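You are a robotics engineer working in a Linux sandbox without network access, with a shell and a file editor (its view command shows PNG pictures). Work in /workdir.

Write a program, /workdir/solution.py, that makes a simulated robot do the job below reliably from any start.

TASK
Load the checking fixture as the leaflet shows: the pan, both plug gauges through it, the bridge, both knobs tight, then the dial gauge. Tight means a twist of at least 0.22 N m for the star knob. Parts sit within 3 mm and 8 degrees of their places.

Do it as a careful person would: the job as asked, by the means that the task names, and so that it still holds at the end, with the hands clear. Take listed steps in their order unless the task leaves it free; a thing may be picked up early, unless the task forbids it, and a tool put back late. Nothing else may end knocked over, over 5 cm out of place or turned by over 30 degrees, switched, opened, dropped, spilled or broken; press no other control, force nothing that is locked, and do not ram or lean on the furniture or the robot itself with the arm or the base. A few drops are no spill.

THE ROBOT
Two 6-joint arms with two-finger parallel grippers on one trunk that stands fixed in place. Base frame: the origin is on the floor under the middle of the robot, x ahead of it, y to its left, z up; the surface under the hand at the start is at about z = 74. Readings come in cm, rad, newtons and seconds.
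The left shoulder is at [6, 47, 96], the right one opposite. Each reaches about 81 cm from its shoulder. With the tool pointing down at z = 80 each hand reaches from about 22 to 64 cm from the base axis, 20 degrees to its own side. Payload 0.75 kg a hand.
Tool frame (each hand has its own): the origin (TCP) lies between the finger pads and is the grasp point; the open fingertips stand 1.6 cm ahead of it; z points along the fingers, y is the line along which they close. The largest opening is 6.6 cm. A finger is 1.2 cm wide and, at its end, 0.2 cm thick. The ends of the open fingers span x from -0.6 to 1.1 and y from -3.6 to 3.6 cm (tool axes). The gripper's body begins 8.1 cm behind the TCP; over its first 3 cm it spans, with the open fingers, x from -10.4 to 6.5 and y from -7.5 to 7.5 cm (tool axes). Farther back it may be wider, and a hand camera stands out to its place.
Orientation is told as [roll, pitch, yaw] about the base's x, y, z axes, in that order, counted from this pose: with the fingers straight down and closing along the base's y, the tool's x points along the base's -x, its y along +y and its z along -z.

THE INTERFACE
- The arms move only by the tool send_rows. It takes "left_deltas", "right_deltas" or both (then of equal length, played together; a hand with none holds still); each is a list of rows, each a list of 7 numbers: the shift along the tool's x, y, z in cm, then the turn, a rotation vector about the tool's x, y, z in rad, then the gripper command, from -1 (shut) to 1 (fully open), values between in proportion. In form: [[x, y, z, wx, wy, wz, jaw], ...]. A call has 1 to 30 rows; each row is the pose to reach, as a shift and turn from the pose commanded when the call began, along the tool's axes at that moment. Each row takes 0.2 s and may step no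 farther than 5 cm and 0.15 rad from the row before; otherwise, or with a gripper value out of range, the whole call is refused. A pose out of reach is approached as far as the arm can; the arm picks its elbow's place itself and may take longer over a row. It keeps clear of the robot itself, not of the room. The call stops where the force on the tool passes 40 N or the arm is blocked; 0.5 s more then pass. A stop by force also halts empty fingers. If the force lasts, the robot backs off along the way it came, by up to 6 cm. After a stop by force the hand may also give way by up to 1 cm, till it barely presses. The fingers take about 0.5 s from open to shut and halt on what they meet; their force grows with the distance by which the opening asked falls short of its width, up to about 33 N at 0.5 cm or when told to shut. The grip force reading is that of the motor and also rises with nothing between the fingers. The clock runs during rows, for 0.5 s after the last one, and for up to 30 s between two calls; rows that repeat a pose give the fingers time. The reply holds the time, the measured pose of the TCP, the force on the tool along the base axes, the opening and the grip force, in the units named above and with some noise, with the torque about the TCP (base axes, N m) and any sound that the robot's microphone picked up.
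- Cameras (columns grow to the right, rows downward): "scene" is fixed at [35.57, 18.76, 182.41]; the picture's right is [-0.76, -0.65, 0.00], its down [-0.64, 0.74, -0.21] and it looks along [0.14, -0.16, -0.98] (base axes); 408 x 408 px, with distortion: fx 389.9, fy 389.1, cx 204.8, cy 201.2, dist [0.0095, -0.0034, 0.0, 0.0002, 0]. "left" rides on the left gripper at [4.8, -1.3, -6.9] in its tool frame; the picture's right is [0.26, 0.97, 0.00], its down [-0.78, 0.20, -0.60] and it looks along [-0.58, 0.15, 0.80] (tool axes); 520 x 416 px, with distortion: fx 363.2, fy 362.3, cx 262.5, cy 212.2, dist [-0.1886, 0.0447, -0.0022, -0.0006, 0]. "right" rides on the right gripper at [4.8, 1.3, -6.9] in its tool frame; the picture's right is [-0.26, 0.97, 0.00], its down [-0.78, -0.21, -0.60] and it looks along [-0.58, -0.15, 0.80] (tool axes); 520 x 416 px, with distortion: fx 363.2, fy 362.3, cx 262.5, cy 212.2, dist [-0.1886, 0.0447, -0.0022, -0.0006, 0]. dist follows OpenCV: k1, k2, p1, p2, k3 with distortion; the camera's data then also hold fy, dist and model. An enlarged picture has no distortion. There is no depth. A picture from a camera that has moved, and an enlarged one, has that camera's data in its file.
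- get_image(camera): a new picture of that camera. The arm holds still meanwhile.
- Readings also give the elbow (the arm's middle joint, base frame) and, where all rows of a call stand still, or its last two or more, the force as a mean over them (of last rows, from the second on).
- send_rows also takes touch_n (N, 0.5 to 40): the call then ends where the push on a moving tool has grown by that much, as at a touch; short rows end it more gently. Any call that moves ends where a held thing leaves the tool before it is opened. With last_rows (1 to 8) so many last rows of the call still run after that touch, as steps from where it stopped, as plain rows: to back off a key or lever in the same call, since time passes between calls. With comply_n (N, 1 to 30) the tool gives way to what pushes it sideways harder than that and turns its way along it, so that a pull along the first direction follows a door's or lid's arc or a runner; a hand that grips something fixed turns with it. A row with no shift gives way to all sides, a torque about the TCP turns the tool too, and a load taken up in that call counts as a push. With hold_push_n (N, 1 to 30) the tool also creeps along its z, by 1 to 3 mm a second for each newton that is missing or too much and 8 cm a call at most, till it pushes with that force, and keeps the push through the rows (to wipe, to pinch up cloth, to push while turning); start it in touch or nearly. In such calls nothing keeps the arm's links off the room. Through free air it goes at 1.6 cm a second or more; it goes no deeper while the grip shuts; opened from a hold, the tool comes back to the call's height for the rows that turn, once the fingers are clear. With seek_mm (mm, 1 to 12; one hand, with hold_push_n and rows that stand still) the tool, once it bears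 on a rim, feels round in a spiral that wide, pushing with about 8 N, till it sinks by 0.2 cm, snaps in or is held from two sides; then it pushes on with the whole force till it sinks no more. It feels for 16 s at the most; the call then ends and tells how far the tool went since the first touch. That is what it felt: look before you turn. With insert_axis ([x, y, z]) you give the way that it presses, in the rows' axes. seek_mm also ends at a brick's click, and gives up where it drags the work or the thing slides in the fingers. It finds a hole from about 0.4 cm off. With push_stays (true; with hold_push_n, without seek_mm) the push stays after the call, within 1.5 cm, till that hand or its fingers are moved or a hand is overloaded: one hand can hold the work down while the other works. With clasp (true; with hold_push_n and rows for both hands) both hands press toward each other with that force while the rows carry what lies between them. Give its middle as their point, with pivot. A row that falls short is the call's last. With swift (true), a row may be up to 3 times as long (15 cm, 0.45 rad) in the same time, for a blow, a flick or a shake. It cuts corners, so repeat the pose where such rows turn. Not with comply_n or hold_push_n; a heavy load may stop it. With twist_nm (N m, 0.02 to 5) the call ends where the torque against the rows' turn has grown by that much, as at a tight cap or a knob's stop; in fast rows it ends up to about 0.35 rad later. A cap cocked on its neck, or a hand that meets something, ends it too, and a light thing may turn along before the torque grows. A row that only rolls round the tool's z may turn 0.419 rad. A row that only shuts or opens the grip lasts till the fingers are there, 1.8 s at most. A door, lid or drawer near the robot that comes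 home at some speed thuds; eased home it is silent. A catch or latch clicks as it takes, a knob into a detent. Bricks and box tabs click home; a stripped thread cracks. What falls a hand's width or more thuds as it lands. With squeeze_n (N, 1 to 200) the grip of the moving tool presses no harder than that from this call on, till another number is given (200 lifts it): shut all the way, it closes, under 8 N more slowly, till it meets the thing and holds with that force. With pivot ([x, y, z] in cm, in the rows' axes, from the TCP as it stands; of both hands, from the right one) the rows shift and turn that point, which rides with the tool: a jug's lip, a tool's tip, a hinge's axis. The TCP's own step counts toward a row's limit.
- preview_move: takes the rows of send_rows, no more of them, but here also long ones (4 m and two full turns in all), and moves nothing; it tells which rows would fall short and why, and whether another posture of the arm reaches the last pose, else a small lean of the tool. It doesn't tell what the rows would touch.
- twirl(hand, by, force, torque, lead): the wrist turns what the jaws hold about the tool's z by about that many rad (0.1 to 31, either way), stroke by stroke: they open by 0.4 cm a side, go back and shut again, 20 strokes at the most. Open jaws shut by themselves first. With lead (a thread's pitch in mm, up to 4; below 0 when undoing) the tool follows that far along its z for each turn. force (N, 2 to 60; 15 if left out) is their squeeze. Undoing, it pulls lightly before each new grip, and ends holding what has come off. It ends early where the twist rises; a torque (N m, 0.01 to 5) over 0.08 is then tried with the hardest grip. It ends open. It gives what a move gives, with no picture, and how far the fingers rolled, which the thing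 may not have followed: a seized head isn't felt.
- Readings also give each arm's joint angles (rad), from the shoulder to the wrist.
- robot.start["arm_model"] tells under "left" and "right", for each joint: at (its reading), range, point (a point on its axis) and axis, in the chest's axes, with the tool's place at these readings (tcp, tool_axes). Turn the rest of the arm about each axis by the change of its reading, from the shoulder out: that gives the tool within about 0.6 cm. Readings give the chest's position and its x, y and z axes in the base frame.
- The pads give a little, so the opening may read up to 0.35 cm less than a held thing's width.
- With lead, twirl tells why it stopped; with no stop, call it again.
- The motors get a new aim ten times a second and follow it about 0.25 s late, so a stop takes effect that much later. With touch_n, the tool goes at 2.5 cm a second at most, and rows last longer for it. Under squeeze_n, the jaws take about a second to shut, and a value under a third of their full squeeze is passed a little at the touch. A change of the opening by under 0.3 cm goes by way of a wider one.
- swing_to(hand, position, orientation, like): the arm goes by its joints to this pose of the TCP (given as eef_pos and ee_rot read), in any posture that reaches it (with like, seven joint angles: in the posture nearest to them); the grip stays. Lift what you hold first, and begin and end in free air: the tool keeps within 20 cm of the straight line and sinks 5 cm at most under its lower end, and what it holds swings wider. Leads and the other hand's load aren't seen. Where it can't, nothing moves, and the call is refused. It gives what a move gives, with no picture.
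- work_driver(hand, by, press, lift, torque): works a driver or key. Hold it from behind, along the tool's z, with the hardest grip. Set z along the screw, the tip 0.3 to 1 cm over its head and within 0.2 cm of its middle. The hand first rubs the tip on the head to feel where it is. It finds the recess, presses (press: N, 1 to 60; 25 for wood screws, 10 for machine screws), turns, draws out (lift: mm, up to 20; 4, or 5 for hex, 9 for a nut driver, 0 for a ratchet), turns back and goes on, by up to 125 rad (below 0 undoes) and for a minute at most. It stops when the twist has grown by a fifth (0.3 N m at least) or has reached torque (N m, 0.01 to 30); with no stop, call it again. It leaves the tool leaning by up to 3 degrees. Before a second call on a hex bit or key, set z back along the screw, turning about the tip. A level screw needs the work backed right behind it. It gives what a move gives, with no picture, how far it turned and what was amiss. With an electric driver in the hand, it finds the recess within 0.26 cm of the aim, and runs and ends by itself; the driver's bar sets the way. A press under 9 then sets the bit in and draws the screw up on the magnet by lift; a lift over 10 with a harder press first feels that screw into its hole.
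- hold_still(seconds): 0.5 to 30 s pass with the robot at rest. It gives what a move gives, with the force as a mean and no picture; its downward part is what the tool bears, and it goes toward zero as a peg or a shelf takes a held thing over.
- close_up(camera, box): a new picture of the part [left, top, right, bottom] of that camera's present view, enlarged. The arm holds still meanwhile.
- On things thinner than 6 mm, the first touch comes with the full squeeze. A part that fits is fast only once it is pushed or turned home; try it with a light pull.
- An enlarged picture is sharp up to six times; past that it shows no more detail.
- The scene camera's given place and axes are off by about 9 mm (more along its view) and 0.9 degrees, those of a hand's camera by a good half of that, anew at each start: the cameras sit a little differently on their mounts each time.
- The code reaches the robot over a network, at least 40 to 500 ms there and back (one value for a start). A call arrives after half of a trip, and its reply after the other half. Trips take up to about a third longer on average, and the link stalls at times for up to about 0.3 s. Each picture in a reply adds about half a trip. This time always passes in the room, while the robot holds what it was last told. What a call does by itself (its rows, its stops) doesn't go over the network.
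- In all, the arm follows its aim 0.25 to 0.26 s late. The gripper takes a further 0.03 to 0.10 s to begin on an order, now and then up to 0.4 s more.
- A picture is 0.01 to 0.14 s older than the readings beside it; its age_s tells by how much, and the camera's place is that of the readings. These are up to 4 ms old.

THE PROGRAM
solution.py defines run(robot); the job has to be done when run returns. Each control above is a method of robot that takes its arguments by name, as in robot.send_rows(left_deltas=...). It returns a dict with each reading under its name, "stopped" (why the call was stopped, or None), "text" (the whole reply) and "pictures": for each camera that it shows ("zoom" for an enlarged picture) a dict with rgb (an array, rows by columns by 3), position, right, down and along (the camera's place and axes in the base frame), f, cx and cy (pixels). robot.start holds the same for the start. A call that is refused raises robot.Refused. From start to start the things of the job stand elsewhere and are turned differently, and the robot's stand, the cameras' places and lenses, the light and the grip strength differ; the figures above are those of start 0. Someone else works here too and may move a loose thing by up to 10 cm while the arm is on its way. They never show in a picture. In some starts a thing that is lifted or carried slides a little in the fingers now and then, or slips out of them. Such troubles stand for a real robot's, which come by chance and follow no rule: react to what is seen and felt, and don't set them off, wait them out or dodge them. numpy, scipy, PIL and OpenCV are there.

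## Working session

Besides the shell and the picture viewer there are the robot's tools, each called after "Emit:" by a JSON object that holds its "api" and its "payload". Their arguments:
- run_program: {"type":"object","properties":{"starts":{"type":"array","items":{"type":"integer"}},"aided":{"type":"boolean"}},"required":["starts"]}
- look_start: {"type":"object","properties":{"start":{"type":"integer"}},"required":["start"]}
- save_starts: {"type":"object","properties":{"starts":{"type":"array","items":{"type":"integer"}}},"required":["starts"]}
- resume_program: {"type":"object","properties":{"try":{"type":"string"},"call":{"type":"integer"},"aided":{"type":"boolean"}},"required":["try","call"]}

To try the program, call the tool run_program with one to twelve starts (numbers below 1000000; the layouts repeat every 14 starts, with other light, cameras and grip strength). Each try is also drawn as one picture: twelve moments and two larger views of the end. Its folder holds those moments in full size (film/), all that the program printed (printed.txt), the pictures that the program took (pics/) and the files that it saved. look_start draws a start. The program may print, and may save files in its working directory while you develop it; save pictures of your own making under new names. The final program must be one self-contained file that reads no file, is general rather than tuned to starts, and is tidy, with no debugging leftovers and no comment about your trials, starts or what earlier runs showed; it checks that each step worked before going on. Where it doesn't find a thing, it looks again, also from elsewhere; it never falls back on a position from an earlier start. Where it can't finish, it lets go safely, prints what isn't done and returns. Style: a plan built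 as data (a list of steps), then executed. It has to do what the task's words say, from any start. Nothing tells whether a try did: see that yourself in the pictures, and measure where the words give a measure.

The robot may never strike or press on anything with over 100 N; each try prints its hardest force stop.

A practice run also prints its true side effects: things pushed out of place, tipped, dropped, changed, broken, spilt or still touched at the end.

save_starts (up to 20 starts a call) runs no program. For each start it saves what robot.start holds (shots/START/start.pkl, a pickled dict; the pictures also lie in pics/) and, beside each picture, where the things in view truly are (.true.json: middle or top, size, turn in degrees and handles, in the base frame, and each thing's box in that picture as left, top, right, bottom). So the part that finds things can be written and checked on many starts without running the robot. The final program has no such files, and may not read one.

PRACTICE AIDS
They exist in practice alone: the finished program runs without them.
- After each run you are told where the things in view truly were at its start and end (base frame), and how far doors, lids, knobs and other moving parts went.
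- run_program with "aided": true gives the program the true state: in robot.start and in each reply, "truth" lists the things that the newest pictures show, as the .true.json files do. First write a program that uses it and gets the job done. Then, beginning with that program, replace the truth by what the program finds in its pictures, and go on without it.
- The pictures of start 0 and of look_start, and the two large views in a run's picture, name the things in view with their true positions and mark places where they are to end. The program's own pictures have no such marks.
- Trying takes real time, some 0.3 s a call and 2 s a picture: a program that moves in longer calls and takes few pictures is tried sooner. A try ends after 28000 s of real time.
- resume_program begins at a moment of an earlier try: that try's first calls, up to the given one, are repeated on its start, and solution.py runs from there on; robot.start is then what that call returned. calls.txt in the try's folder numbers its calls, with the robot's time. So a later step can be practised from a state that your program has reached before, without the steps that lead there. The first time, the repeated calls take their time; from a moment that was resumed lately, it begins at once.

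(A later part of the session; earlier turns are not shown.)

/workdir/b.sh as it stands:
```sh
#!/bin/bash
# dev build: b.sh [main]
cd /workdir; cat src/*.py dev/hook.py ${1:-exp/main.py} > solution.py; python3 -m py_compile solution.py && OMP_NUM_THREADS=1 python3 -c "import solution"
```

```bash
cd /workdir && cat src/i_work.py
```

```text
# ---------------------------------------------------------------- picking and placing
SWINGS = [0 * EY] + [side * turn for turn in (0.08 * EX, 0.3 * EY, 0.6 * EY, EY) for side in SIDES]    # of a part in the fingers


def top_of(body):
    return apply(body.pose, body.shape.points)[:, 2].max()


def laid_flat(body):
    return pose(frame(EZ, body.pose[:3, 1]), [*body.middle[:2], TABLE])


class Handler(Cell):
    """Picks parts up and puts them where they belong."""

    def forget(self, part, why):
        self.things.remove(part)
        raise Trouble(f"the {part.kind.name} {why}")

    def close_looks(self, arm, part, toward=None):
        """Views of a part from two sides."""
        other, size, views = self.other(arm), part.shape.radius, []
        if room_between([part], other.bodies(), 18.0) < 18.0:
            self.park(other)
        arm.opening = OPEN
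        for _ in range(2):
            if self.go_and_see(arm, part, 0.6 * size + np.array([18, 24]), (40, 55, 70, 85), [v.eye for v in views], toward):
                views.append(self.look(arm, part.middle, 2 * size + 7))
        return views

    def inspect(self, arm, part, toward=None):
        """Settles where a part lies, from close looks."""
        views = self.close_looks(arm, part, toward)
        if not views:
            self.forget(part, "is out of the hands' sight")
        scene, anchor = self.besides(part), part.kind.cues[0][1]
        spot = apply(part.pose, anchor)
        found = [(refine(part, views, scene, level_ground=part.kind.flat), part.local)]
        for propped, order in product((False, True) if part.kind.flat else (False,), (views, views[::-1])):
            if not part.kind.flat or best_of(found)[0] < LIKELY:
                found.append(search(part.kind, order, scene, order[0].project(spot), anchor, propped))
        score, part.local = best_of(found)
        if part.kind.flat and room_between([part], scene, 0.6) < 0.6:
            found.append((refine(part, views, scene, levels=(2.2, 7)) - 0.06, part.local))
            score, part.local = best_of(found)
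        elif part.kind.flat:
            part.local = laid_flat(part)
            score = refine(part, views, scene, levels=(2.2, 7), level_ground=True)
        if score < SEEN:
            self.false_leads.append((part.kind, spot))
            self.forget(part, "isn't where it was")

    def rise(self, arm, by):
        arm.glide(arm.column(arm.tool.pose, PAD, np.linspace(0, by, 6)[1:]), 0.3)

    def check_unmoved(self, arm, part):
        """A last look before the fingers go down."""
        scene = self.besides(part)
        for camera in (arm, None):
            view, twin = self.look(camera, part.middle, 2 * part.shape.radius + 6), Thing(part.kind, part.pose)
            score = refine(twin, [view], scene, levels=(3, 7))
            if score > SEEN - 0.05 and np.linalg.norm(twin.middle - part.middle) < (0.4 if camera else 1.0):
                return
        self.rise(arm, 6.0)
        self.forget(part, "has moved")

    def take_hold(self, arm, part, goal, width, opening):
        """Lowers the open fingers round a part, and shuts them."""
        clear = top_of(part) - apply(goal, PAD)[2] + 3.2
        arm.opening = min(opening, OPEN)
        self.travel(arm, arm.solve(shifted(goal, EZ * clear), PAD, arm.joints(goal)))
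        arm.glide(arm.column(goal, PAD, [clear, clear - 1.2]), 0.25)
        arm.rest()
        self.check_unmoved(arm, part)
        arm.glide(arm.column(goal, PAD, np.linspace(clear - 1.6, 0.9, 4)), 0.15)
        arm.glide(arm.column(goal, PAD, [0.5, 0.1]), 0.08)
        above = arm.settle(goal, PAD)
        if above < 0.5:
            arm.set_jaws(0.0)
        if above >= 0.5 or arm.width < EMPTY or abs(arm.width + 0.1 - width) > 0.6:
            arm.set_jaws(opening)
            self.rise(arm, clear)
            self.failed_grips.append(goal)
            raise Trouble(f"the fingers didn't get hold of the {part.kind.name}")

    def pick(self, route, choice):
        arm, part = self.arms[choice[1]], route.part
        self.take_hold(arm, part, route.tool(choice), route.widths[choice[3]], route.openings[choice])
        closing, ideal = arm.tool.pose[:3, 1], part.pose @ route.hold(choice)
        part.local = turned(part.local, np.cross(ideal[:3, 1], closing), apply(ideal, PAD))
        part.local = shifted(part.local, closing * (closing @ (apply(arm.tool.pose, PAD) - apply(ideal, PAD))))
        part.attach(arm.grip)
        arm.held = part
        try:
            self.draw_out(arm)
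        except Trouble:
            if arm.width >= EMPTY:
                self.failed_grips.append(route.tool(choice))
                self.release(arm, route.openings[choice])
            raise
        self.gauge_grip(arm, None)

    def draw_out(self, arm):
        """Lifts what the hand has just gripped; from under an overhang it is first drawn out at a slant."""
        def lifts(way):
            return np.array([pose(p=way * far) for far in np.linspace(0.6, 3.6, 6)])

        def freedom(way):
            snags = sum(room_between([Body(b.shape, lift @ b.pose) for b in movers], walls, 0.0) for lift in lifts(way))
            return snags + 0.4 * (way[2] == 1) + 0.2 * way[2] - 0.1 * min(arm.strain(lifts(way) @ arm.tool.pose).max(), 20)
        movers, walls = [arm.held] + fingers_of(arm.tool, arm.width), self.besides(arm.held)
        way = max((turn[:3, 2] for turn in attitudes((0, 20, 40, 60), 12)), key=freedom)
        if way[2] < 1:
            arm.glide(arm.joints(lifts(way) @ arm.tool.pose), 0.12)
        self.rise(arm, 4.5)

    def gauge_grip(self, arm, watcher):
        """Finds how the held part truly sits, seen by its own hand and by a watcher (None: from overhead).

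        Tells whether it was made out."""
        part, scene = arm.held, self.things
        arm.rest()
        if arm.width < EMPTY:
            raise Trouble(f"the {part.kind.name} has slipped out")
        reckoned = arm.tool.local
        views = [self.look(arm), self.look(watcher, part.middle - EZ, 2 * part.shape.radius + 6)]
        free = {views[1].camera: CAMERA_DOUBT, arm.tool: (0.05, 0.05, 0.05, 0.002, 0.002, 0.002)}
        ground = [(v, self.fixture) for v in views + [self.look(watcher, self.fixture.middle, 30.0)]] if watcher else []
        if ground:
            fit(ground, scene, free, (8, 4))
        tried = []
        for levels, doubt, turn in [((5,), 0.1, 0 * EY)] + [((1, 2.2, 5), 1.0, turn) for turn in SWINGS]:
            arm.grip.local = pose(rot(turn), PAD)
            for level in levels:
                fit([(v.at_grain(part.kind.grain * level, part.middle), part) for v in views], scene,
                    {arm.grip: doubt * np.array([0.5, 0.1, 0.5, 0.1, 0.3, 0.1])}, (5, 3))
            shift, swing = gap(arm.grip.local, pose(p=PAD))
            tried.append((agreement(views, part, scene) - min(0.1 * shift + 0.4 * swing, 0.1), arm.grip.local))
            if len(tried) > 1 and best_of(tried)[0] > LIKELY:
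                break
        arm.grip.local = best_of(tried)[1]
        fit(ground + [(v, part) for v in views], scene, free | {arm.grip: (0.1, 0.1, 0.1, 0.02, 0.02, 0.02)}, (4, 3))
        made_out = agreement(views, part, scene) > SEEN + min(0.3 * gap(arm.grip.local, np.eye(4))[1], 0.1)
        if made_out:
            part.attach(None)
        arm.tool.local, arm.grip.local = reckoned, pose(p=PAD)
        part.attach(arm.grip)
        return made_out

    def press_down(self, arm, goal, point, entry, lever):
        """Lowers a held part step by step, feeling round where it bears on something too soon.

        Returns how far above its goal it comes to rest."""
        def height():
            return (apply(arm.tool.pose, point) - apply(goal, point))[2]
        start, lowest, stalls, extra = arm.q, height(), 0, np.zeros(6)
        while lowest > -0.15 and stalls < (2 if lowest < 0.2 else 18 if entry else 4):
            spiral = 0.05 * np.sqrt(max(stalls - 2, 0)) * np.array([np.cos(1.2 * stalls), np.sin(1.2 * stalls), np.sin(0.8 * stalls)])
            aim = shifted(goal, [*spiral[:2], np.clip(height() - 0.3 * (stalls == 0), 0, entry)])
            q = arm.solve(turned(aim, EZ * spiral[2] / max(lever, 2), apply(aim, point)), point, lever=lever)
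            extra = np.clip(0.7 * extra + 0.5 * (q - arm.q), -0.012, 0.012) * arm.WRIST * (stalls > 0)
            q[:3] = start[0], arm.raised(arm.q, -min(0.22 + 0.12 * stalls, 0.55))[1], start[2]
            if not arm.urge(q + extra, arm.SHOULDER + 0.6 * arm.WRIST):
                break
            stalls, lowest = (0, height()) if height() < lowest - 0.1 else (stalls + 1, lowest)
        return height()

    def release(self, arm, opening):
        part = arm.held
        arm.rest()
        part.attach(None)
        arm.held = None
        arm.set_jaws(opening)
        self.rise(arm, top_of(part) - apply(arm.tool.pose, PAD)[2] + 3.2)

    def post_watcher(self, arm, eyes):
        """Sets the other hand to watch a held part from the side, if it can, but not from where these eyes are."""
        across = unit(np.cross(arm.tool.pose[:3, 1], EZ))
        eyes = eyes + [arm.held.middle + side * across + 0.3 * EZ for side in SIDES]
        try:
            return self.other(arm) if self.go_and_see(self.other(arm), arm.held, (30, 38, 46), (18, 30, 45), eyes, room=8.0) else None
        except Trouble:
            return None

    def bring(self, arm, seat, aside):
        """Carries the held part over its next place, and makes sure of how it sits in the hand.

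        Returns the part's pose at that place, whether that is its seat, how far the jaws may open there, and who watches."""
        part, handling, last, eyes = arm.held, HANDLING[arm.held.kind], None, []
        for _ in range(6):
            route = Route(self, part, seat, aside or len(eyes) > 2)
            choice = route.first()
            if choice is None:
                raise Trouble(f"there is no way on with the {part.kind.name} as it is held")
            final, goal = choice[0] == 0, route.tool(choice)
            target, entry = goal @ inv(arm.tool.pose) @ part.pose, handling.entry * final
            if last is not None and gap(target, last)[0] < 1.0 and gap(target, last)[1] < 0.6:
                return target, final, route.openings[choice], watcher
            hover = entry + 2.6 + 0.2 * part.shape.radius
            self.travel(arm, arm.solve(shifted(goal, EZ * hover), PAD, arm.joints(shifted(goal, EZ * entry))))
            watcher = self.post_watcher(arm, eyes) if final else None
            last = target
            if not self.gauge_grip(arm, watcher) and final:
                last, eyes = None, eyes + [self.other(arm).camera.pose[:3, 3]]
        raise Trouble(f"the {part.kind.name} doesn't stay put in the hand")

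    def put(self, arm, seat, aside):
        """Puts the held part into its seat, or down for another grip. Tells whether it went to the seat."""
        part, handling = arm.held, HANDLING[arm.held.kind]
        target, final, opening, watcher = self.bring(arm, seat, aside)
        entry, lever, free = handling.entry * final, handling.lever, True

        def at_entry():
            inside = inv(arm.tool.pose) @ part.pose
            return shifted(target, EZ * entry) @ inv(inside), inside[:3, 3]

        def askew():
            goal, point = at_entry()
            off = rotvec(arm.tool_at(arm.solve(goal, point, lever=lever))[:3, :3] @ goal[:3, :3].T)
            return np.linalg.norm(off * [1, 1, lever > 1])

        for turn in range(6):
            if free:
                goal, point = at_entry()
                if askew() > 0.012:
                    arm.glide([arm.solve(shifted(goal, EZ * 2.4), point, arm.joints(goal))], 0.3)
                arm.glide(arm.column(goal, point, [2.0, 1.0], lever), 0.15)
                if final and self.gauge_grip(arm, watcher) and askew() > 0.05 + 0.03 * turn:
                    continue
                arm.trim(*at_entry(), 0.12 if final else 0.3, lever)
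            goal, point = at_entry()
            above = self.press_down(arm, shifted(goal, -EZ * entry), point, entry, lever)
            if above < 0.42 * entry or not final:
                self.release(arm, opening)
                if final:
                    self.locate(part, target, [arm, None] + [watcher] * bool(watcher))
                return final
            self.rise(arm, entry + 2.0 - above)
            self.gauge_grip(arm, watcher)
            free = part.lowest > target[2, 3] + entry
        if free:
            self.put(arm, seat, aside=True)
        else:
            self.release(arm, opening)
        raise Trouble(f"the {part.kind.name} won't go in")

    def locate(self, part, target, cameras):
        """Finds a part anew near its target: with the cameras as they stand, else by going closer."""
        scene = self.besides(part)
        views = self.anchor([self.look(camera, part.middle, 2 * part.shape.radius + 7) for camera in cameras])
        found = [(refine(part, views, scene, levels=(2.2, 4, 7)) - 0.08, part.local)]
        part.local = target
        found.append((refine(part, views, scene, levels=(7,), doubt=0.05), part.local))
        score, part.local = best_of(found)
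        if score < SEEN:
            self.inspect(self.nearest_arm(part.middle), part)

    # parts that can't be picked up where they lie
    def slides(self, part, turns, offsets, holds):
        """How a part could slide so that one of its holds comes into the open and nearer to an arm, best first.

        Each slide is a way, how far beside the part's middle it is pushed, and a length."""
        def slid(way, offset, length):
            spread = part.shape.radius / 2
            rate = length / (spread ** 2 + offset ** 2)
            return Body(part.shape, shifted(turned(part.pose, -EZ * rate * offset, part.middle), way * rate * spread ** 2 + 0.3 * EZ))

        def ease(body):
            points = apply(body.pose, holds)
            free = np.min([b.shape.distance(apply(inv(b.pose), points + EZ * up)) - up / 2 for b in walls for up in (0, 9)], 0)
            far = np.min([np.linalg.norm((points - arm.shoulder)[:, :2], axis=1) for arm in self.arms], 0)
            return (np.minimum(free, 4.5) - 0.4 * np.maximum(far - 54, 0)).max()
        lying, walls, found = slid(EX, 0, 0), self.besides(part), []
        tight, here = room_between([lying], walls, 0.3) - 0.2, ease(lying)
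        for way, offset in product(unit(turns[:, :3, 0] * [1, 1, 0]), offsets):
            for length in np.arange(2, 10 + part.shape.radius * (offset == 0), 2):
                body = slid(way, offset, length)
                if room_between([body], walls, 0.3) < tight:
                    break
                found.append((ease(body) - here - 0.08 * length, way, offset, length))
        return [move for gain, *move in sorted(found, key=lambda p: -p[0]) if gain > 0.3]

    def free_line(self, arm, lines, costs, opening, part):
        """Which line of tool poses is the easiest of those that begin clear of a part and keep the hand off all else."""
        costs, walls = costs + arm.strain(lines).max(1), self.besides(part)
        for i in np.argsort(costs)[:min(np.isfinite(costs).sum(), 40)]:
            hands = (fingers_of(Body(None, tool), opening) + arm.bulk(Body(None, tool)) for tool in lines[i])
            if all(room_between(hand, walls + [part, Body(BENCH)] * (k == 0), 0.15) >= 0.15 for k, hand in enumerate(hands)):
                return lines[i]
        return None

    def drag(self, part):
        """Slides a part over the bench, held wherever it can be. Tells whether there was a way to."""
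        handling = HANDLING[part.kind]
        grips, widths, costs = (np.array(column) for column in zip(*handling.drags))
        tools, opening = (part.pose @ handling.alike[:, None] @ grips).reshape(-1, 4, 4), widths[0] + 1.2
        fits = [room_between(fingers_of(Body(None, tool), opening), self.obstacles(), 0.15) >= 0.15 for tool in tools]
        tools, costs = tools[fits, None], np.tile(costs, len(handling.alike))[fits]
        for (way, _, length), arm in product(self.slides(part, part.pose @ spins(36), [0], [part.shape.centre]), self.arms):
            steps = np.array([pose(p=way * s) for s in np.linspace(0, length, 8)])
            line = self.free_line(arm, steps @ tools, costs, opening, part)
            if line is not None:
                self.take_hold(arm, part, line[0], widths[0], opening)
                part.attach(arm.grip)
                arm.held = part
                try:
                    arm.glide(arm.joints(steps[1:] @ shifted(arm.tool.pose, 0.2 * EZ)), 0.12)
                finally:
                    self.release(arm, opening)
                    part.local = laid_flat(part)
                return True
        return False

    def shove(self, part):
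        """Pushes a part over the bench with shut fingers. Tells whether there was a way to."""
        tips = np.array([0.3, 0, 1.6])
        hands = np.array([s @ grip_at(0 * EZ, EY, lean) @ pose(p=PAD - tips) for s in spins(24) for lean in range(-56, 57, 8)])
        offsets = part.shape.radius * np.array([0, 0.4, -0.4, 0.8, -0.8] if part.kind.flat else [0])
        holds = [part.shape.centre] + [apply(grip, PAD) for grip, _, _ in HANDLING[part.kind].drags[::20]]
        slides = self.slides(part, part.pose @ spins(4) if part.kind.flat else spins(36), offsets, holds)
        for (way, offset, length), height, arm in product(slides, (part.lowest + 0.7, top_of(part) - 0.9), self.arms):
            through = part.middle + offset * np.cross(EZ, way)
            behind = 30 - cast([part], through - 30 * way, way[None])[0][0]
            if not np.isfinite(behind):
                continue
            touch = (through - way * behind) * [1, 1, 0] + EZ * height
            steps = np.array([[pose(p=touch + way * s) for s in np.linspace(-run_up, min(length, 10) - 0.4, 6)] for run_up in (1.2, 2.2)])
            line = self.free_line(arm, (steps @ hands[:, None, None]).reshape(-1, 6, 4, 4), hands[:, 2, 2].repeat(2), 0.0, part)
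            if line is not None:
                arm.opening = 0.0
                self.travel(arm, arm.solve(shifted(line[0], 7 * EZ), tips, arm.joints(line[0])))
                self.check_unmoved(arm, part)
                arm.glide(arm.column(line[0], tips, [5, 3, 1.5, 0.3]), 0.15)
                arm.settle(line[0], tips)
                self.things.remove(part)
                arm.glide(arm.joints(line), 0.1)
                self.rise(arm, 7.0)
                return True
        return False
```

```bash
cd /workdir && cat src/j_job.py; cat dev/hook.py exp/main.py exp/drop.py
```

```text
# ---------------------------------------------------------------- the job
class Seat:
    """Where in the fixture a kind of part goes."""

    def __init__(self, kind, at):
        self.kind, self.at = kind, np.array(at)


THREAD = 0.7                        # a knob slips onto its stud until this much of the way is left to screw
LEAD = 0.125 / (2 * np.pi)          # and then sinks this much for each rad
TWIST = 0.28                        # N m that a knob has to hold against, with a margin over what is asked
KNOB_FOOT = BUSH_TOP + 2.8 + BRIDGE_TOP
SEATS = {"pan": Seat(PAN, (0, 0, BUSH_TOP)),
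         "round plug": Seat(ROUND_PLUG, (*ROUND_AT, BUSH_TOP + PAN_FLOOR - 1.2)),
         "square plug": Seat(SQUARE_PLUG, (*SQUARE_AT, BUSH_TOP + PAN_FLOOR - 1.2)),
         "bridge": Seat(BRIDGE, (0, 0, BUSH_TOP + 2.8)),
         "left knob": Seat(KNOB, (0, STUD_Y, KNOB_FOOT + THREAD)),
         "right knob": Seat(KNOB, (0, -STUD_Y, KNOB_FOOT + THREAD)),
         "dial": Seat(DIAL, (0, 0, KNOB_FOOT - 3.78))}
TIPS = np.array([0.0, 0.0, 1.0])    # where a knob's grip sits between the fingers while they turn it


class Job(Handler):
    def __init__(self, robot):
        super().__init__(robot)
        self.seated = {}

    def seat(self, name):
        return self.fixture.pose @ pose(p=SEATS[name].at)

    def loose(self, kinds=LOOSE):
        return [t for t in self.besides(*self.seated.values()) if t.kind in kinds]

    def cost(self, part, name, aside=False):
        route = Route(self, part, self.seat(name), aside)
        route.first()
        return route.total

    def first_seat(self, part):
        return next(name for name, seat in SEATS.items() if seat.kind is part.kind and name not in self.seated)

    def sits(self, part, name):
        """Whether a part, as last seen, is in a seat."""
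        seat = self.seat(name)
        return (np.linalg.norm(part.middle - apply(seat, part.shape.centre)) < 0.3
                and min(gap(part.pose, seat @ turn)[1] for turn in HANDLING[part.kind].alike) < 0.13)

    def move(self, part, name, aside=False):
        """Takes a part one grip farther on its way. Tells whether that put it into its seat."""
        seat, arm = self.seat(name), next((arm for arm in self.arms if arm.held is part), None)
        if arm is None:
            route = Route(self, part, seat, aside)
            choice = route.first()
            arm = self.arms[choice[1]] if choice else self.nearest_arm(part.middle)
            self.inspect(arm, part, arm.joints(route.tool(choice)) if choice else None)
            if self.sits(part, name):
                return True
            route = Route(self, part, seat, aside)
            choice = route.first()
            if choice is None:
                self.make_room(part)
                raise Trouble(f"the {part.kind.name} was hemmed in")
            arm = self.arms[choice[1]]
            self.pick(route, choice)
        return self.put(arm, seat, aside) and self.sits(part, name)

    def make_room(self, part):
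        """Takes the nearest loose thing away from a part that can't be gripped, or else slides the part clear."""
        near = {t: room_between([part], [t], 4.0) for t in self.loose() if t is not part}
        for other in sorted(near, key=near.get):
            if near[other] < 4.0 and np.isfinite(self.cost(other, self.first_seat(other), aside=True)):
                self.move(other, self.first_seat(other), aside=True)
                return
        if not (HANDLING[part.kind].drags and self.drag(part) or self.shove(part)):
            self.forget(part, "can't be taken where it lies")

    def free_hands(self, keep=None):
        """Sets down what the hands hold, except for one kind of part."""
        for arm in self.arms:
            if arm.held and arm.held.kind is not keep:
                self.move(arm.held, self.first_seat(arm.held), aside=True)

    def fetch_early(self):
        """Brings into the open each part that the loaded fixture would put out of easy reach."""
        self.free_hands()
        if self.missing():
            self.survey()
        lying, later = {part: part.local for part in self.loose()}, {}
        for name, seat in SEATS.items():
            costs = {part: self.cost(part, name) for part in self.loose([seat.kind]) if part not in later}
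            part = min(costs, key=costs.get)
            later[part], part.local = (name, costs[part]), self.seat(name)
        for part, local in lying.items():
            part.local = local
        for part, (name, cost) in later.items():
            if cost > 2.5 and self.cost(part, name, aside=True) <= cost - 1.0:
                self.move(part, name, aside=True)

    def install(self, name):
        """Takes a part to its seat, in as many grips as that takes, and sees that it sits there."""
        kind = SEATS[name].kind
        self.free_hands(keep=kind)
        for _ in range(6):
            if not self.loose([kind]):
                self.survey([kind])
            parts = [arm.held for arm in self.arms if arm.held] or self.loose([kind])
            part = parts[0] if len(parts) == 1 else min(parts, key=lambda p: self.cost(p, name))
            if self.move(part, name):
                self.seated[name] = part
                return
        raise Trouble(f"the {kind.name} gets no nearer to its seat")

    # the knobs
    def stroke(self, centre):
        """The longest turn that a hand can give a knob: the arm, its tool's poses on the way, and the turn's axis in the tool."""
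        options, around = [], spins(72, -4 * np.pi)
        for arm in self.arms:
            inward = np.cross(unit((centre - arm.shoulder) * [1, 1, 0]), EZ)
            for tip, lean in [(t, 0) for t in range(9)] + [(6, l * i) for l in range(12, 49, 4) for i in SIDES]:
                grip = grip_at(0 * EZ, EY, lean)[:3, :3]
                tools = pose(rot(inward * np.radians(tip)), centre) @ around @ pose(grip, -grip @ TIPS)
                strain, q = arm.strain(tools), arm.joints(tools)
                runs, count = ndimage.label(np.isfinite(strain[1:] + strain[:-1]) & (np.abs(np.diff(q, axis=0)).max(1) < 0.5))
                if count:
                    run = np.nonzero(runs == np.bincount(runs)[1:].argmax() + 1)[0][1:]
                    merit = np.log(len(run) + 0.01) - tip / 30 - abs(lean) / 45 - 0.8 * strain[run].max(initial=0)
                    options.append((merit, arm, tools[run], grip.T @ -EZ))
        obstacles = [b for b in self.obstacles() if b not in self.seated.values() and b is not self.fixture]
        for _, arm, tools, axis in sorted(options, key=lambda o: -o[0]):
            if len(tools) > 3 and all(self.room(arm, q, obstacles, 1.0) >= 1.0 for q in arm.joints(tools[::2])):
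                return arm, tools, axis
        raise Trouble("no hand has room to turn the knob")

    def turn_knob(self, arm, tools, axis, left, tight):
        """Turns a knob stroke by stroke till what is left of its way is gone, or, if it is to be tight, till it
        holds against the twist stroke after stroke. Returns how much of the way is left, and whether it got done."""
        span, rolls, held = (len(tools) - 1) * np.pi / 18, axis[2] > 0.999, 0
        for _ in range(80):
            arm.settle(shifted(tools[0], EZ * max(left, 0)), TIPS, 0.2)
            arm.set_jaws(0.0)
            if not 2.7 < arm.width < 3.6 or left < -0.4:
                break
            gripped, starting = apply(arm.tool.pose, TIPS), left > THREAD - 0.2
            if starting:        # till the thread has caught, the knob has to be held down on its stud
                arm.urge(arm.raised(arm.q, -0.3), arm.SHOULDER)
            near = held or tight and left < span * LEAD
            pace = 0.08 if near else 0.35 if rolls else 0.11
            before, turn = arm.q[5], min(span, 28 * pace, np.inf if tight else max(left / LEAD, pace))
            aims = arm.spin(axis, TIPS, turn, pace)
            roll = aims[-1, 5] - arm.aim[5]
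            if not arm.play(aims, twist_nm=TWIST):
                turn *= np.clip((arm.q[5] - before) / roll, 0, 1)
            left, held = left - LEAD * turn, held + 1 if "torque" in arm.stop else 0
            strayed = apply(arm.tool.pose, TIPS) - gripped
            if starting and strayed[2] > 0.3:
                self.press_down(arm, shifted(arm.tool.pose, -strayed), TIPS, THREAD, 0.3)
            arm.rest()
            arm.set_jaws(5.6)
            if not arm.aim_known:
                arm.renew_aim()
            if held > (1 if turn < 0.35 else 3) or not tight and left < 0.01:
                return left, True
            if rolls:
                arm.play([arm.aim + np.eye(6)[5] * (arm.joints(tools[0])[5] - arm.q[5])] * 2)
            else:
                path = arm.joints(pose(p=EZ * (max(left, 0) + 0.3)) @ tools)
                arm.glide(path[np.abs(path[:, 5] - arm.q[5]).argmin()::-1], 0.9)
        arm.set_jaws(5.6)
        return left, False

    def way_left(self, arm, name):
        """How far above the bridge a knob is seen to stand on its stud; None if it isn't made out there."""
        knob, bridge = self.seated[name], self.seated["bridge"]
        bridge.local = self.seat("bridge")
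        views, scene, found = self.anchor(self.close_looks(arm, knob), bridge), self.besides(knob), []
        for drop, turn in product(np.linspace(0, THREAD, 3), spins(3, np.pi / 3)):
            twin = Thing(KNOB, shifted(self.seat(name), -EZ * drop) @ turn)
            found.append((refine(twin, views, scene, levels=(2.2, 7), doubt=0.3) if views else 0.0, twin))
        score, twin = best_of(found)
        off = twin.middle - apply(self.seat(name), twin.shape.centre)
        return off[2] + THREAD if score > SEEN and np.hypot(*off[:2]) < 0.4 else None

    def screw(self, name, tight):
        """Runs a knob down its stud as far as the bridge, and perhaps on till it is tight."""
        if name not in self.seated:
            self.install(name)
        knob, down = self.seated[name], shifted(self.seat(name), -EZ * THREAD)
        left = knob.pose[2, 3] - down[2, 3]
        left = THREAD if left > THREAD - 0.2 else max(left, 0.0)
        arm, tools, axis = self.stroke(down[:3, 3] + EZ * (1.45 + left))
        self.park(self.other(arm))
        arm.opening = 5.6
        self.travel(arm, arm.solve(shifted(tools[0], EZ * 4.0), TIPS, arm.joints(tools[0])))
        arm.glide(arm.column(tools[0], TIPS, [3.0, 2.0, 1.0, 0.3]), 0.15)
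        left, done = self.turn_knob(arm, pose(p=-EZ * left) @ tools, axis, left, tight)
        knob.local = shifted(down, EZ * max(left, 0))
        self.rise(arm, 4.0)
        seen = self.way_left(arm, name)
        if seen is None and not done:
            del self.seated[name]
            self.forget(knob, "is off its stud")
        left = left if seen is None else seen
        if left > (0.2 if tight else 0.06):
            knob.local = shifted(down, EZ * left)
            raise Trouble(f"the {name} isn't down on the bridge yet")
        if not done:
            raise Trouble(f"the {name} still turns")

    # the end
    def withdraw(self):
        """Takes the hands away. What one still holds is first lowered till it bears on something."""
        for arm in self.arms:
            if arm.held:
                self.press_down(arm, shifted(arm.tool.pose, EZ * (TABLE - arm.held.lowest)), PAD, 0.0, 1.0)
                self.release(arm, arm.width + 2.0)
        for arm in self.arms:
            self.park(arm)

    def look_over(self):
        """Takes the hands away, and sees that every part that shows from overhead is still in its seat."""
        self.withdraw()
        view = self.look(None, self.fixture.middle, 30.0)
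        for name, part in self.seated.items():
            edges = Edges(view, part, self.things, 3.0)
            if len(edges.uv) > 12:
                edges.search(4)
                if edges.match(3.0)[2].mean() < SEEN - 0.1:
                    raise Trouble(f"the {name} isn't seen in its seat")

    def recover(self):
        """After a trouble: a part that has left the fingers has to be found anew, first of all in a seat right below."""
        for arm in self.arms:
            if arm.held:
                arm.rest()
            if arm.held and arm.width < EMPTY:
                part, arm.held = arm.held, None
                part.attach(None)
                fall = (self.seat(self.first_seat(part)) - part.pose)[:3, 3]
                part.local = shifted(part.local, fall)
                if np.hypot(*fall[:2]) > 1.0:
                    self.things.remove(part)

    def attempt(self, action, *args, tries=14):
        """Does a step, taking it up again after each trouble. Tells whether it got done."""
        for _ in range(tries):
            try:
                self.recover()
                action(self, *args)
                return True
            except (Trouble, self.robot.Refused) as trouble:
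                print("Trying again:", trouble)
        return False


PLAN = [
    ("find the fixture", Job.find_fixture),
    ("calibrate the left arm", Job.calibrate, "left"),
    ("calibrate the right arm", Job.calibrate, "right"),
    ("get all parts within reach", Job.fetch_early),
    ("seat the pan", Job.install, "pan"),
    ("put the round plug gauge through the pan", Job.install, "round plug"),
    ("put the square plug gauge through the pan", Job.install, "square plug"),
    ("lay the bridge over the studs", Job.install, "bridge"),
    ("put the left knob on its stud", Job.install, "left knob"),
    ("run the left knob down", Job.screw, "left knob", False),
    ("put the right knob on its stud", Job.install, "right knob"),
    ("tighten the right knob", Job.screw, "right knob", True),
    ("tighten the left knob", Job.screw, "left knob", True),
    ("stand the dial gauge in the bridge", Job.install, "dial"),
    ("check the loaded fixture", Job.look_over),
]


def run(robot):
    job = Job(robot)
    for number, (_, action, *args) in enumerate(PLAN):
        if not job.attempt(action, *args):
            job.attempt(Job.free_hands, tries=3)
            job.attempt(Job.withdraw, tries=2)
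            print("Not done:", "; ".join(step[0] for step in PLAN[number:]))
            return
    print("The fixture is loaded.")


# ================= dev hooks (not part of the final program)
import pickle, time, os, io, glob, traceback, sys
np.set_printoptions(precision=2, suppress=True, linewidth=200)
cv2.setNumThreads(1)
G = globals()
class Spy:
    def __init__(s, robot):
        s._r, s.start, s.Refused, s.n, s.t = robot, robot.start, robot.Refused, 0, robot.start.get('time_s', 0)
        s.calls = open('calls_dev.txt', 'w', buffering=1); s.last = robot.start
    def __getattr__(s, name):
        f = getattr(s._r, name)
        def g(**kw):
            s.n += 1
            r = f(**kw)
            if 'time_s' in r and 'left_eef_pos' in r:
                s.t = r['time_s']; s.last = r
                h = kw.get('hand') or ('left' if 'left_deltas' in kw else 'right')
                s.calls.write(f"{s.n} {s.t} {name} {h} n{len(kw.get(h+'_deltas',[]))} p{r[h+'_eef_pos']} F{r[h+'_wrist_force']} T{r[h+'_wrist_torque']} w{r[h+'_gripper_width']} g{r[h+'_grip_force']} q{r[h+'_joint angles']}\n")
                extra = [l for l in r['text'].split('\n') if not l.startswith(('time_s', 'left_', 'right_', 'chest', 'left joints allow', 'right joints allow', 'stops so far', 'stopped in'))]
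                if extra or r['stopped'] and 'torque grew' not in r['stopped']: log('  !', name, r['stopped'], extra)
            return r
        return g
SPY = None; LOGF = None; PIC = [0]
def log(*a):
    print(f'[{SPY.n} {SPY.t:.0f}s]', *a, file=LOGF)
def overlay(view, bodies, scene):
    im = (255 * (view.rgb / 255.) ** .75).astype(np.uint8)
    for b in bodies:
        e = Edges(view, b, scene)
        if not len(e.uv): continue
        e.search(4); w = e.match(2.0)[2]
        for p, k in zip(e.uv, w):
            cv2.circle(im, tuple(np.round(p * 16).astype(int).tolist()), 14, (0, 255, 255) if k > .3 else (255, 0, 0), -1, cv2.LINE_AA, 4)
    out = np.zeros((416, im.shape[1], 3), np.uint8); out[:im.shape[0]] = im[:416]
    return out
def shot(tag, views, bodies, scene):
    os.makedirs('dbg', exist_ok=True)
    cv2.imwrite(f'dbg/{SPY.n:04d}_{tag}.jpg', np.hstack([overlay(v, bodies, scene) for v in views])[:, :, ::-1], [1, 90])
class P(pickle.Pickler):
    def persistent_id(s, o):
        if isinstance(o, Spy): return 'SPY'
        return NAMES.get(id(o))
class U(pickle.Unpickler):
    def persistent_load(s, n): return eval(n, G)
    def load(s):
        r = super().load(); c = r[0]
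        if not hasattr(c, 'stand'): c.stand = Thing(STAND); c.place_stand(0.0); c.things.insert(0, c.stand)
        return r
NAMES = {}
for _k, _v in list(G.items()):
    if isinstance(_v, (Shape, Kind)) or (isinstance(_v, type) and _v.__module__ == Body.__module__ and _k[0] != '_'):
        NAMES[id(_v)] = _k
        if isinstance(_v, Kind): NAMES[id(_v.shape)] = _k + '.shape'
for _k in SIDES: NAMES[id(FINGERS[_k])] = f'FINGERS[{_k}]'
View.__getstate__ = lambda s: (cv2.imencode('.jpg', s.rgb, [1, 97, cv2.IMWRITE_JPEG_SAMPLING_FACTOR, cv2.IMWRITE_JPEG_SAMPLING_FACTOR_444])[1], s.f, s.centre, s.camera, s.tint, s.arms)
View.__setstate__ = lambda s, st: View.__init__(s, st[0] if st[0].ndim == 3 else cv2.imdecode(st[0], 1), *st[1:])
def dump(name, obj):
    os.makedirs('dbg', exist_ok=True)
    with open(f'dbg/{name}.pkl', 'wb') as f: P(f).dump(obj)
def key_of(r): return '_'.join(f'{x:.0f}' for x in (r['time_s'], *r['left_eef_pos'], *r['right_eef_pos']))
def checkpoint(cell, tag):
    cell.arms[0].rest()
    dump(f'ck_{SPY.n:04d}', (cell, SPY.n, {k: SPY.last[k] for k in ('time_s', 'left_eef_pos', 'right_eef_pos')}))
    log('CHECKPOINT', tag)
def restore():
    path = open('/workdir/dev/resume.txt').read().strip()
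    cell, SPY.n, _ = U(open(path, 'rb')).load()
    if not isinstance(SPY.n, int): SPY.n = int(os.path.basename(path)[:4])
    else: log('resumed', _, {k: SPY.start[k] for k in _})
    return cell
def desc(b):
    t = b.pose
    return f'{b.kind.name[:6]} {b.middle} tilt {np.degrees(np.arccos(np.clip(t[2,2],-1,1))):.1f}'
def tw(t):
    x = twist(t); return f'{x[:3]*10}mm {np.degrees(x[3:])}deg'
def after(cls, name):
    def deco(h):
        f = getattr(cls, name)
        def g(self, *a, **k):
            it = h(self, *a, **k); next(it)
            try: r = f(self, *a, **k)
            except Trouble:
                LAST['draw'] = False
                if name in ('inspect', 'check_unmoved'): shot('FAIL' + name, LOOKS[-2:], [a[1]], self.things); log('fail', name, desc(a[1]), LAST.get('score'))
                raise
            try: it.send(r)
            except StopIteration: pass
            return r
        setattr(cls, name, g)
    return deco
@after(Cell, 'find')
def _(c, kind, ov, arm=None):
    r = yield
    log('find', kind.name, desc(c.things[-1]) if r else 'NONE')
@after(Cell, 'sight')
def _(c, arm, rough):
    r = yield
    if not r: log('sight failed', arm.name)
@after(Cell, 'calibrate')
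def _(c, hand):
    yield
    arm = c.arms[HANDS.index(hand)]
    res = np.array([twist(inv(seen) @ (arm.mount if q is None else arm.tool_at(q + arm.offsets) @ arm.mount)) for q, seen, w in arm.sightings])
    chi = [float(np.square(w @ r).sum().round()) * (-1 if q is None else 1) for r, (q, _, w) in zip(res, arm.sightings)]
    e = arm.errors; log('calibrated', arm.name, 'base', e[:3], np.degrees(e[3:6]), 'off', np.degrees(e[6:12]), 'mount', e[12:15], np.degrees(e[15:]), 'chi', chi)
@after(Handler, 'inspect')
def _(c, arm, part, toward=None):
    b = part.middle
    yield
    views = LOOKS[-2:]
    log('inspect', arm.name, desc(part), 'moved', part.middle - b, f'low {part.lowest - TABLE:.2f} score {agreement(views, part, c.things):.2f}')
    shot('inspect', views, [part], c.things)
@after(Route, 'first')
def _(r):
    yield
    def d(x):
        T = r.tool(x); g = r.grips[x[3]]
        return f'{HANDS[x[1]][0]}@{x[0] if x[0] < r.source else "s" + str(x[0] - r.source)}({T[0,3]:.0f},{T[1,3]:.0f}) lean{np.degrees(np.arccos(np.clip(-T[2,2],-1,1))):.0f} a{np.degrees(np.arccos(np.clip(-g[2,2],-1,1))):.0f} o{r.openings[x]-r.widths[x[3]]:.1f} c{r.costs[x]:.1f}'
    log('route', r.part.kind.name[:6], f'{r.total:.1f}', ' > '.join(map(d, r.easiest()[1])))
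@after(Handler, 'pick')
def _(c, route, choice):
    yield
    log('picked', route.part.kind.name, 'width', c.arms[choice[1]].width, 'of', route.widths[choice[3]])
LOOKS = []; LAST = {}
@after(Handler, 'check_unmoved')
def _(*a):
    yield
@after(Cell, 'look')
def _(c, *a, **k):
    v = yield
    LOOKS.append(v); del LOOKS[:-3]
    if LAST.get('keep'):
        f = io.BytesIO(); P(f).dump((c, LOOKS, LAST['keep'][-1])); LAST['state'] = f.getvalue()
def keeper(name):
    f = getattr(Handler, name)
    def g(c, *a):
        LAST.setdefault('keep', []).append(a); LAST['state'] = None
        try: return f(c, *a)
        finally:
            LAST['keep'].pop()
            if LAST['state'] and LOGF is not sys.stdout: os.makedirs('dbg', exist_ok=True); open(f'dbg/{SPY.n:04d}_{name}.pkl', 'wb').write(LAST['state'])
            LAST['state'] = None
    setattr(Handler, name, g)
for _n in ('gauge_grip', 'locate', 'inspect', 'check_unmoved'): keeper(_n)
_agreement = agreement
def agreement(views, body, scene):
    s = _agreement(views, body, scene); LAST['score'] = s
    if LAST.get('draw'): LAST['im'] = [overlay(v, [body], scene) for v in views]
    return s
def save(tag, ims):
    os.makedirs('dbg', exist_ok=True); cv2.imwrite(f'dbg/{SPY.n:04d}_{tag}.jpg', np.hstack(ims)[:, :, ::-1], [1, 90])
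@after(Handler, 'gauge_grip')
def _(c, arm, watcher):
    part = arm.held; b = inv(arm.grip.pose) @ part.pose; LAST['draw'] = True
    ok = yield
    LAST['draw'] = False
    log('gauge', 'W' if watcher else 'S', desc(part), f"score {LAST['score']:.2f}", 'change', tw(inv(arm.grip.pose) @ part.pose @ inv(b)) if ok else 'REJECTED')
    save('gauge', LAST['im'])
@after(Handler, 'locate')
def _(c, part, target, cams):
    b = part.middle
    yield
    log('located', desc(part), 'in fixture', apply(inv(c.fixture.pose), part.pose[:3, 3]), 'moved', part.middle - b, f"score {LAST['score']:.2f}")
    shot('locate', LOOKS[-len(cams):], [part], c.things)
@after(Arm, 'settle')
def _(arm, goal, point, within=0):
    n = SPY.n
    yield
    log('settle', SPY.n - n, (apply(arm.tool.pose, point) - apply(goal, point)) * 10)
SCREW = []
@after(Job, 'screw')
def _(c, name, tight):
    SCREW[:] = [c, name]
    yield
    SCREW.clear()
@after(Job, 'way_left')
def _(c, arm, name):
    r = yield
    k = c.seated[name]
    log('way_left', name, r, 'reckoned', k.pose[2, 3] - c.seat(name)[2, 3] + THREAD); shot('wayleft', LOOKS[-2:], [k], c.things); dump(f'{SPY.n:04d}_wayleft', (c, LOOKS, (arm, name)))
@after(Job, 'turn_knob')
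def _(c, arm, tools, axis, left, tight):
    TURNS[:] = ['']
    r = yield
    log('turned', r, TURNS.pop())
TURNS = []
@after(Job, 'look_over')
def _(c):
    yield
    shot('over', LOOKS[-1:], list(c.seated.values()), c.things); dump('over', (c, LOOKS))
@after(Arm, 'play')
def _(arm, aims, **k):
    q0, w0 = arm.q, arm.width
    r = yield
    if TURNS and 'twist_nm' in k:
        TURNS[0] += f" {np.degrees(abs(arm.q[5] - q0[5])):.0f}:{arm.twist * 100:.0f}{'T' if 'torque' in arm.stop else 'X' if arm.stop else ''}" + (f'(w{arm.width})' if arm.width < 3 else '')
@after(Job, 'stroke')
def _(c, centre):
    arm, tools, axis = yield
    log('stroke', arm.name, (len(tools) - 1) * 10, axis, 'lean', np.degrees(np.arccos(-tools[[0, len(tools) // 2, -1], 2, 2])))
@after(Job, 'sits')
def _(c, part, name, lower=0.0):
    r = yield
    d = part.middle - apply(c.seat(name), part.shape.centre) + EZ * lower
    if np.linalg.norm(d) < 3: log('sits', name, r, d * 10)
_print = print
def print(*a, **k):
    if 'file' in k or LOGF is None or LOGF is sys.stdout: return _print(*a, **k)
    log('PRINT', *a)
@after(Arm, 'trim')
def _(arm, goal, point, within, lever=1.0):
    n = SPY.n
    yield
    q = arm.q.copy(); q[1] = arm.solve(goal, point, lever=lever)[1]; t = arm.tool_at(q)
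    log('trim', SPY.n - n, 'calls; miss', (apply(t, point) - apply(goal, point)) * 10, np.degrees(rotvec(t[:3, :3] @ goal[:3, :3].T)), f'above {(apply(arm.tool.pose, point) - apply(goal, point))[2]:.2f}')
@after(Handler, 'press_down')
def _(c, arm, goal, point, entry, lever):
    n = SPY.n; PRESS[:] = [goal, point]
    r = yield
    PRESS.clear(); log('press', SPY.n - n, f'calls; above {r:.2f} off', (apply(arm.tool.pose, point) - apply(goal, point)) * 10, np.degrees(rotvec(arm.tool.pose[:3, :3] @ goal[:3, :3].T)), 'F', SPY.last[arm.name + '_wrist_force'])
@after(Arm, 'follow')
def _(arm, path):
    q0 = arm.q
    yield
    SPY.calls.write(f'     moved {np.degrees(path[-1] - q0)} miss {np.degrees(arm.q - path[-1])} lag {np.degrees(arm.reading - arm.aim)}\n')
PRESS = []
@after(Arm, 'urge')
def _(arm, q, moving):
    q0 = arm.q
    yield
    SPY.calls.write(f'     urged {np.degrees(q - q0)} went {np.degrees(arm.q - q0)} lag {np.degrees(arm.reading - arm.aim)}\n')
    if PRESS:
        goal, point = PRESS
        SPY.calls.write(f"     P {SPY.n} {(apply(arm.tool.pose, point) - apply(goal, point)) * 10} {np.degrees(rotvec(arm.tool.pose[:3, :3] @ goal[:3, :3].T))} Fz {SPY.last[arm.name + '_wrist_force'][2]}\n")
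def truth(name):
    return [(t['centre'], t['yaw'], t['tilt']) + tuple((k, v) for k, v in t.items() if k not in ('name', 'centre', 'yaw', 'tilt', 'size', 'box', 'foot_top_z')) for t in SPY.last.get('truth', []) if name in t['name']]
def start_dev(robot):
    global SPY, LOGF
    SPY = Spy(robot); LOGF = open('log.txt', 'w', buffering=1)
    return SPY
def run(robot):
    spy=start_dev(robot)
    try:
        if robot.start['time_s']>1: job=restore()
        else: job=Job(spy); job.step=0
        while job.step<len(PLAN):
            title,action,*args=PLAN[job.step]; log('STEP',title)
            if not job.attempt(getattr(Job,action.__name__),*args):
                job.attempt(Job.free_hands, tries=3); job.attempt(Job.withdraw, tries=2)
                log('NOT DONE',title); _print('NOT DONE',title); return
            job.step+=1
            if job.step>2: checkpoint(job,title)
        log('ALL DONE'); _print('ALL DONE')
    except Exception:
        log(traceback.format_exc()); _print('CRASH')
DROP={}
_follow=Arm.follow
def follow(arm,path):
    part=arm.held
    if part is not None and len(path)>9 and DROP.get(part.kind,0)>0:
        end=arm.tool_at(path[-1]); job=DROP['job']
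        if np.abs((end[:3,3]-job.fixture.middle)[:2]/[9,15]).max()<1 and np.linalg.norm((end-arm.tool.pose)[:2,3])>8:
            DROP[part.kind]-=1; rng=DROP['rng']
            if rng.random()<0.4:
                k=int(len(path)*rng.uniform(0.62,1.0))
                if not _follow(arm,path[:k]): return False
                log('PRINT INJECT drop',desc(part),apply(inv(job.fixture.pose),part.middle))
                arm.set_jaws(min(arm.width+2.5,OPEN)); arm.set_jaws(0.0); return False
    return _follow(arm,path)
Arm.follow=follow
@after(Job,'find_fixture')
def _(job):
    yield
    DROP.update({k:LOOSE.count(k) for k in LOOSE},job=job,rng=np.random.default_rng(int(abs(job.overhead.local[0,3])*1000)))
def run(robot):
    spy=start_dev(robot)
    try:
        if robot.start['time_s']>1: job=restore()
        else: job=Job(spy); job.step=0
        while job.step<len(PLAN):
            title,action,*args=PLAN[job.step]; log('STEP',title)
            if not job.attempt(getattr(Job,action.__name__),*args):
                job.attempt(Job.free_hands, tries=3); job.attempt(Job.withdraw, tries=2)
                log('NOT DONE',title); _print('NOT DONE',title); return
            job.step+=1
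            if job.step>2: checkpoint(job,title)
        log('ALL DONE'); _print('ALL DONE')
    except Exception:
        log(traceback.format_exc()); _print('CRASH')
```

```bash
cd /workdir && ls runs/025_start221/dbg | grep -E "ck_|gauge_grip" | tr '\n' ' '; grep -n -E "^\[4[6-9]|^\[5[0-1]" runs/025_start221/log.txt | cut -c1-220 | head -40; echo /workdir/runs/025_start221/dbg/0487_gauge_grip.pkl > dev/resume.txt; ./b.sh; cat dev/sm.sh dev/cl.sh
```

```text
0080_check_unmoved.pkl 0088_gauge_grip.pkl 0092_gauge_grip.pkl 0118_check_unmoved.pkl 0127_gauge_grip.pkl 0135_gauge_grip.pkl 0140_gauge_grip.pkl 0172_check_unmoved.pkl 0181_gauge_grip.pkl 0188_gauge_grip.pkl 0194_gauge_grip.pkl 0223_check_unmoved.pkl 0231_gauge_grip.pkl 0238_gauge_grip.pkl 0244_gauge_grip.pkl 0278_check_unmoved.pkl 0289_gauge_grip.pkl 0297_gauge_grip.pkl 0302_gauge_grip.pkl 0369_check_unmoved.pkl 0378_gauge_grip.pkl 0385_gauge_grip.pkl 0391_gauge_grip.pkl 0479_check_unmoved.pkl 0487_gauge_grip.pkl ck_0068.pkl ck_0069.pkl ck_0162.pkl ck_0213.pkl ck_0267.pkl ck_0359.pkl ck_0408.pkl ck_0469.pkl 128:[461 708s] turned (0.0, True)  299:9 299:2 299:7 299:9 299:4 299:6 215:6
129:[468 718s] way_left left knob 0.010347917159546638 reckoned -2.886579864025407e-15
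130:[469 721s] CHECKPOINT run the left knob down
131:[469 721s] STEP put the right knob on its stud
132:[469 721s] route star k 0.0 r@s0(42,-33) lean2 a0 o1.8 c0.0 > r@0(53,-31) lean0 a0 o1.8 c0.0
133:[475 733s] inspect right star k [ 41.71 -33.11  74.91] tilt 0.5 moved [ 0.08  0.03 -0.11] low -0.09 score 0.55
134:[475 733s] route star k 0.0 r@s0(42,-33) lean1 a0 o1.8 c0.0 > r@0(53,-31) lean0 a0 o1.8 c0.0
135:[482 747s] settle 1 [-0.01 -1.04  1.35]
136:[487 752s] gauge S star k [ 41.58 -33.19  79.37] tilt 1.7 score 0.69 change [-0.1   0.15 -0.22]mm [ 0.34 -1.05  0.88]deg
137:[487 752s] picked star knob width 3.23 of 3.3
138:[487 752s] route star k 0.0 r@0(53,-31) lean1 a1 o1.8 c0.0
139:[488 756s]   ! send_rows stopped in row 13 (right hand): the held thing left the tool; the commanded pose is now the measured one ['heard: thud']
140:[488 756s] PRINT Trying again: the right arm was stopped on its way
141:[498 758s] find star knob NONE
142:[510 778s] find star knob NONE
143:[519 778s] find star knob NONE
#!/bin/bash
# sm.sh RUN : summary of troubles
for d in /workdir/runs/$1_*; do echo "== $(basename $d)"; grep -E "PRINT|  ! |REJECTED|sight failed|Error|DONE$2" $d/log.txt | grep -v "stops so far: [0-9]*, the hardest at [0-9.]* N'\]$" | sed 's/PRINT Trying again: //; s/; the commanded pose.*//' | cut -c1-${W:-170} | awk '{k=$0; sub(/^\[[^]]*\]/,"",k); if(k==p){n++}else{if(n)print "   x"n+1; n=0; print}; p=k} END{if(n)print "   x"n+1}' | head -${H:-14}; done
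#!/bin/bash
# cl.sh RUN from to
awk -v a=$2 -v b=$3 '/^[0-9]/{n=$1} n>=a && n<=b' /workdir/runs/$1/calls_dev.txt | grep -v "^     P" | sed 's/send_rows //; s/, 0.0, /, /; s/, / /g; s/  */ /g' | cut -c1-${W:-170}
```

Emit:
{"api": "resume_program", "payload": {"try": "025_start221", "call": 487, "aided": true}}

```text
start 221: the program ran to its end; ended at 1371 s after 420 calls; force stops 0; side effects: none; picture: runs/026_start221/film.png
truly, at the start (base frame, cm): cover pan middle [37.3, 15.4, 75.4], turned -4.0 degrees; round plug gauge middle [38.9, -21.0, 76.2], turned 65.0 degrees; square plug gauge middle [64.2, -23.7, 76.2], turned 2.0 degrees; clamp bridge middle [42.7, -3.5, 74.6], turned 9.0 degrees; dial gauge middle [45.7, -43.7, 76.1], turned -91.0 degrees; star knob middle [48.2, -53.6, 76.6], turned 90.0 degrees; star knob middle [41.2, -33.4, 75.0], turned -148.0 degrees
truly, at the end (base frame, cm): cover pan middle [52.0, -21.0, 78.6], turned -90.0 degrees; round plug gauge middle [49.2, -16.5, 78.4], turned -20.0 degrees; square plug gauge middle [54.8, -25.5, 78.4], turned 0.0 degrees; clamp bridge middle [52.1, -21.0, 80.6], turned 90.0 degrees; dial gauge middle [52.1, -21.0, 80.4], turned -42.0 degrees; star knob middle [52.0, -10.4, 82.2], turned -108.0 degrees; star knob middle [52.0, -31.6, 82.2], turned 180.0 degrees
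ALL DONE
```

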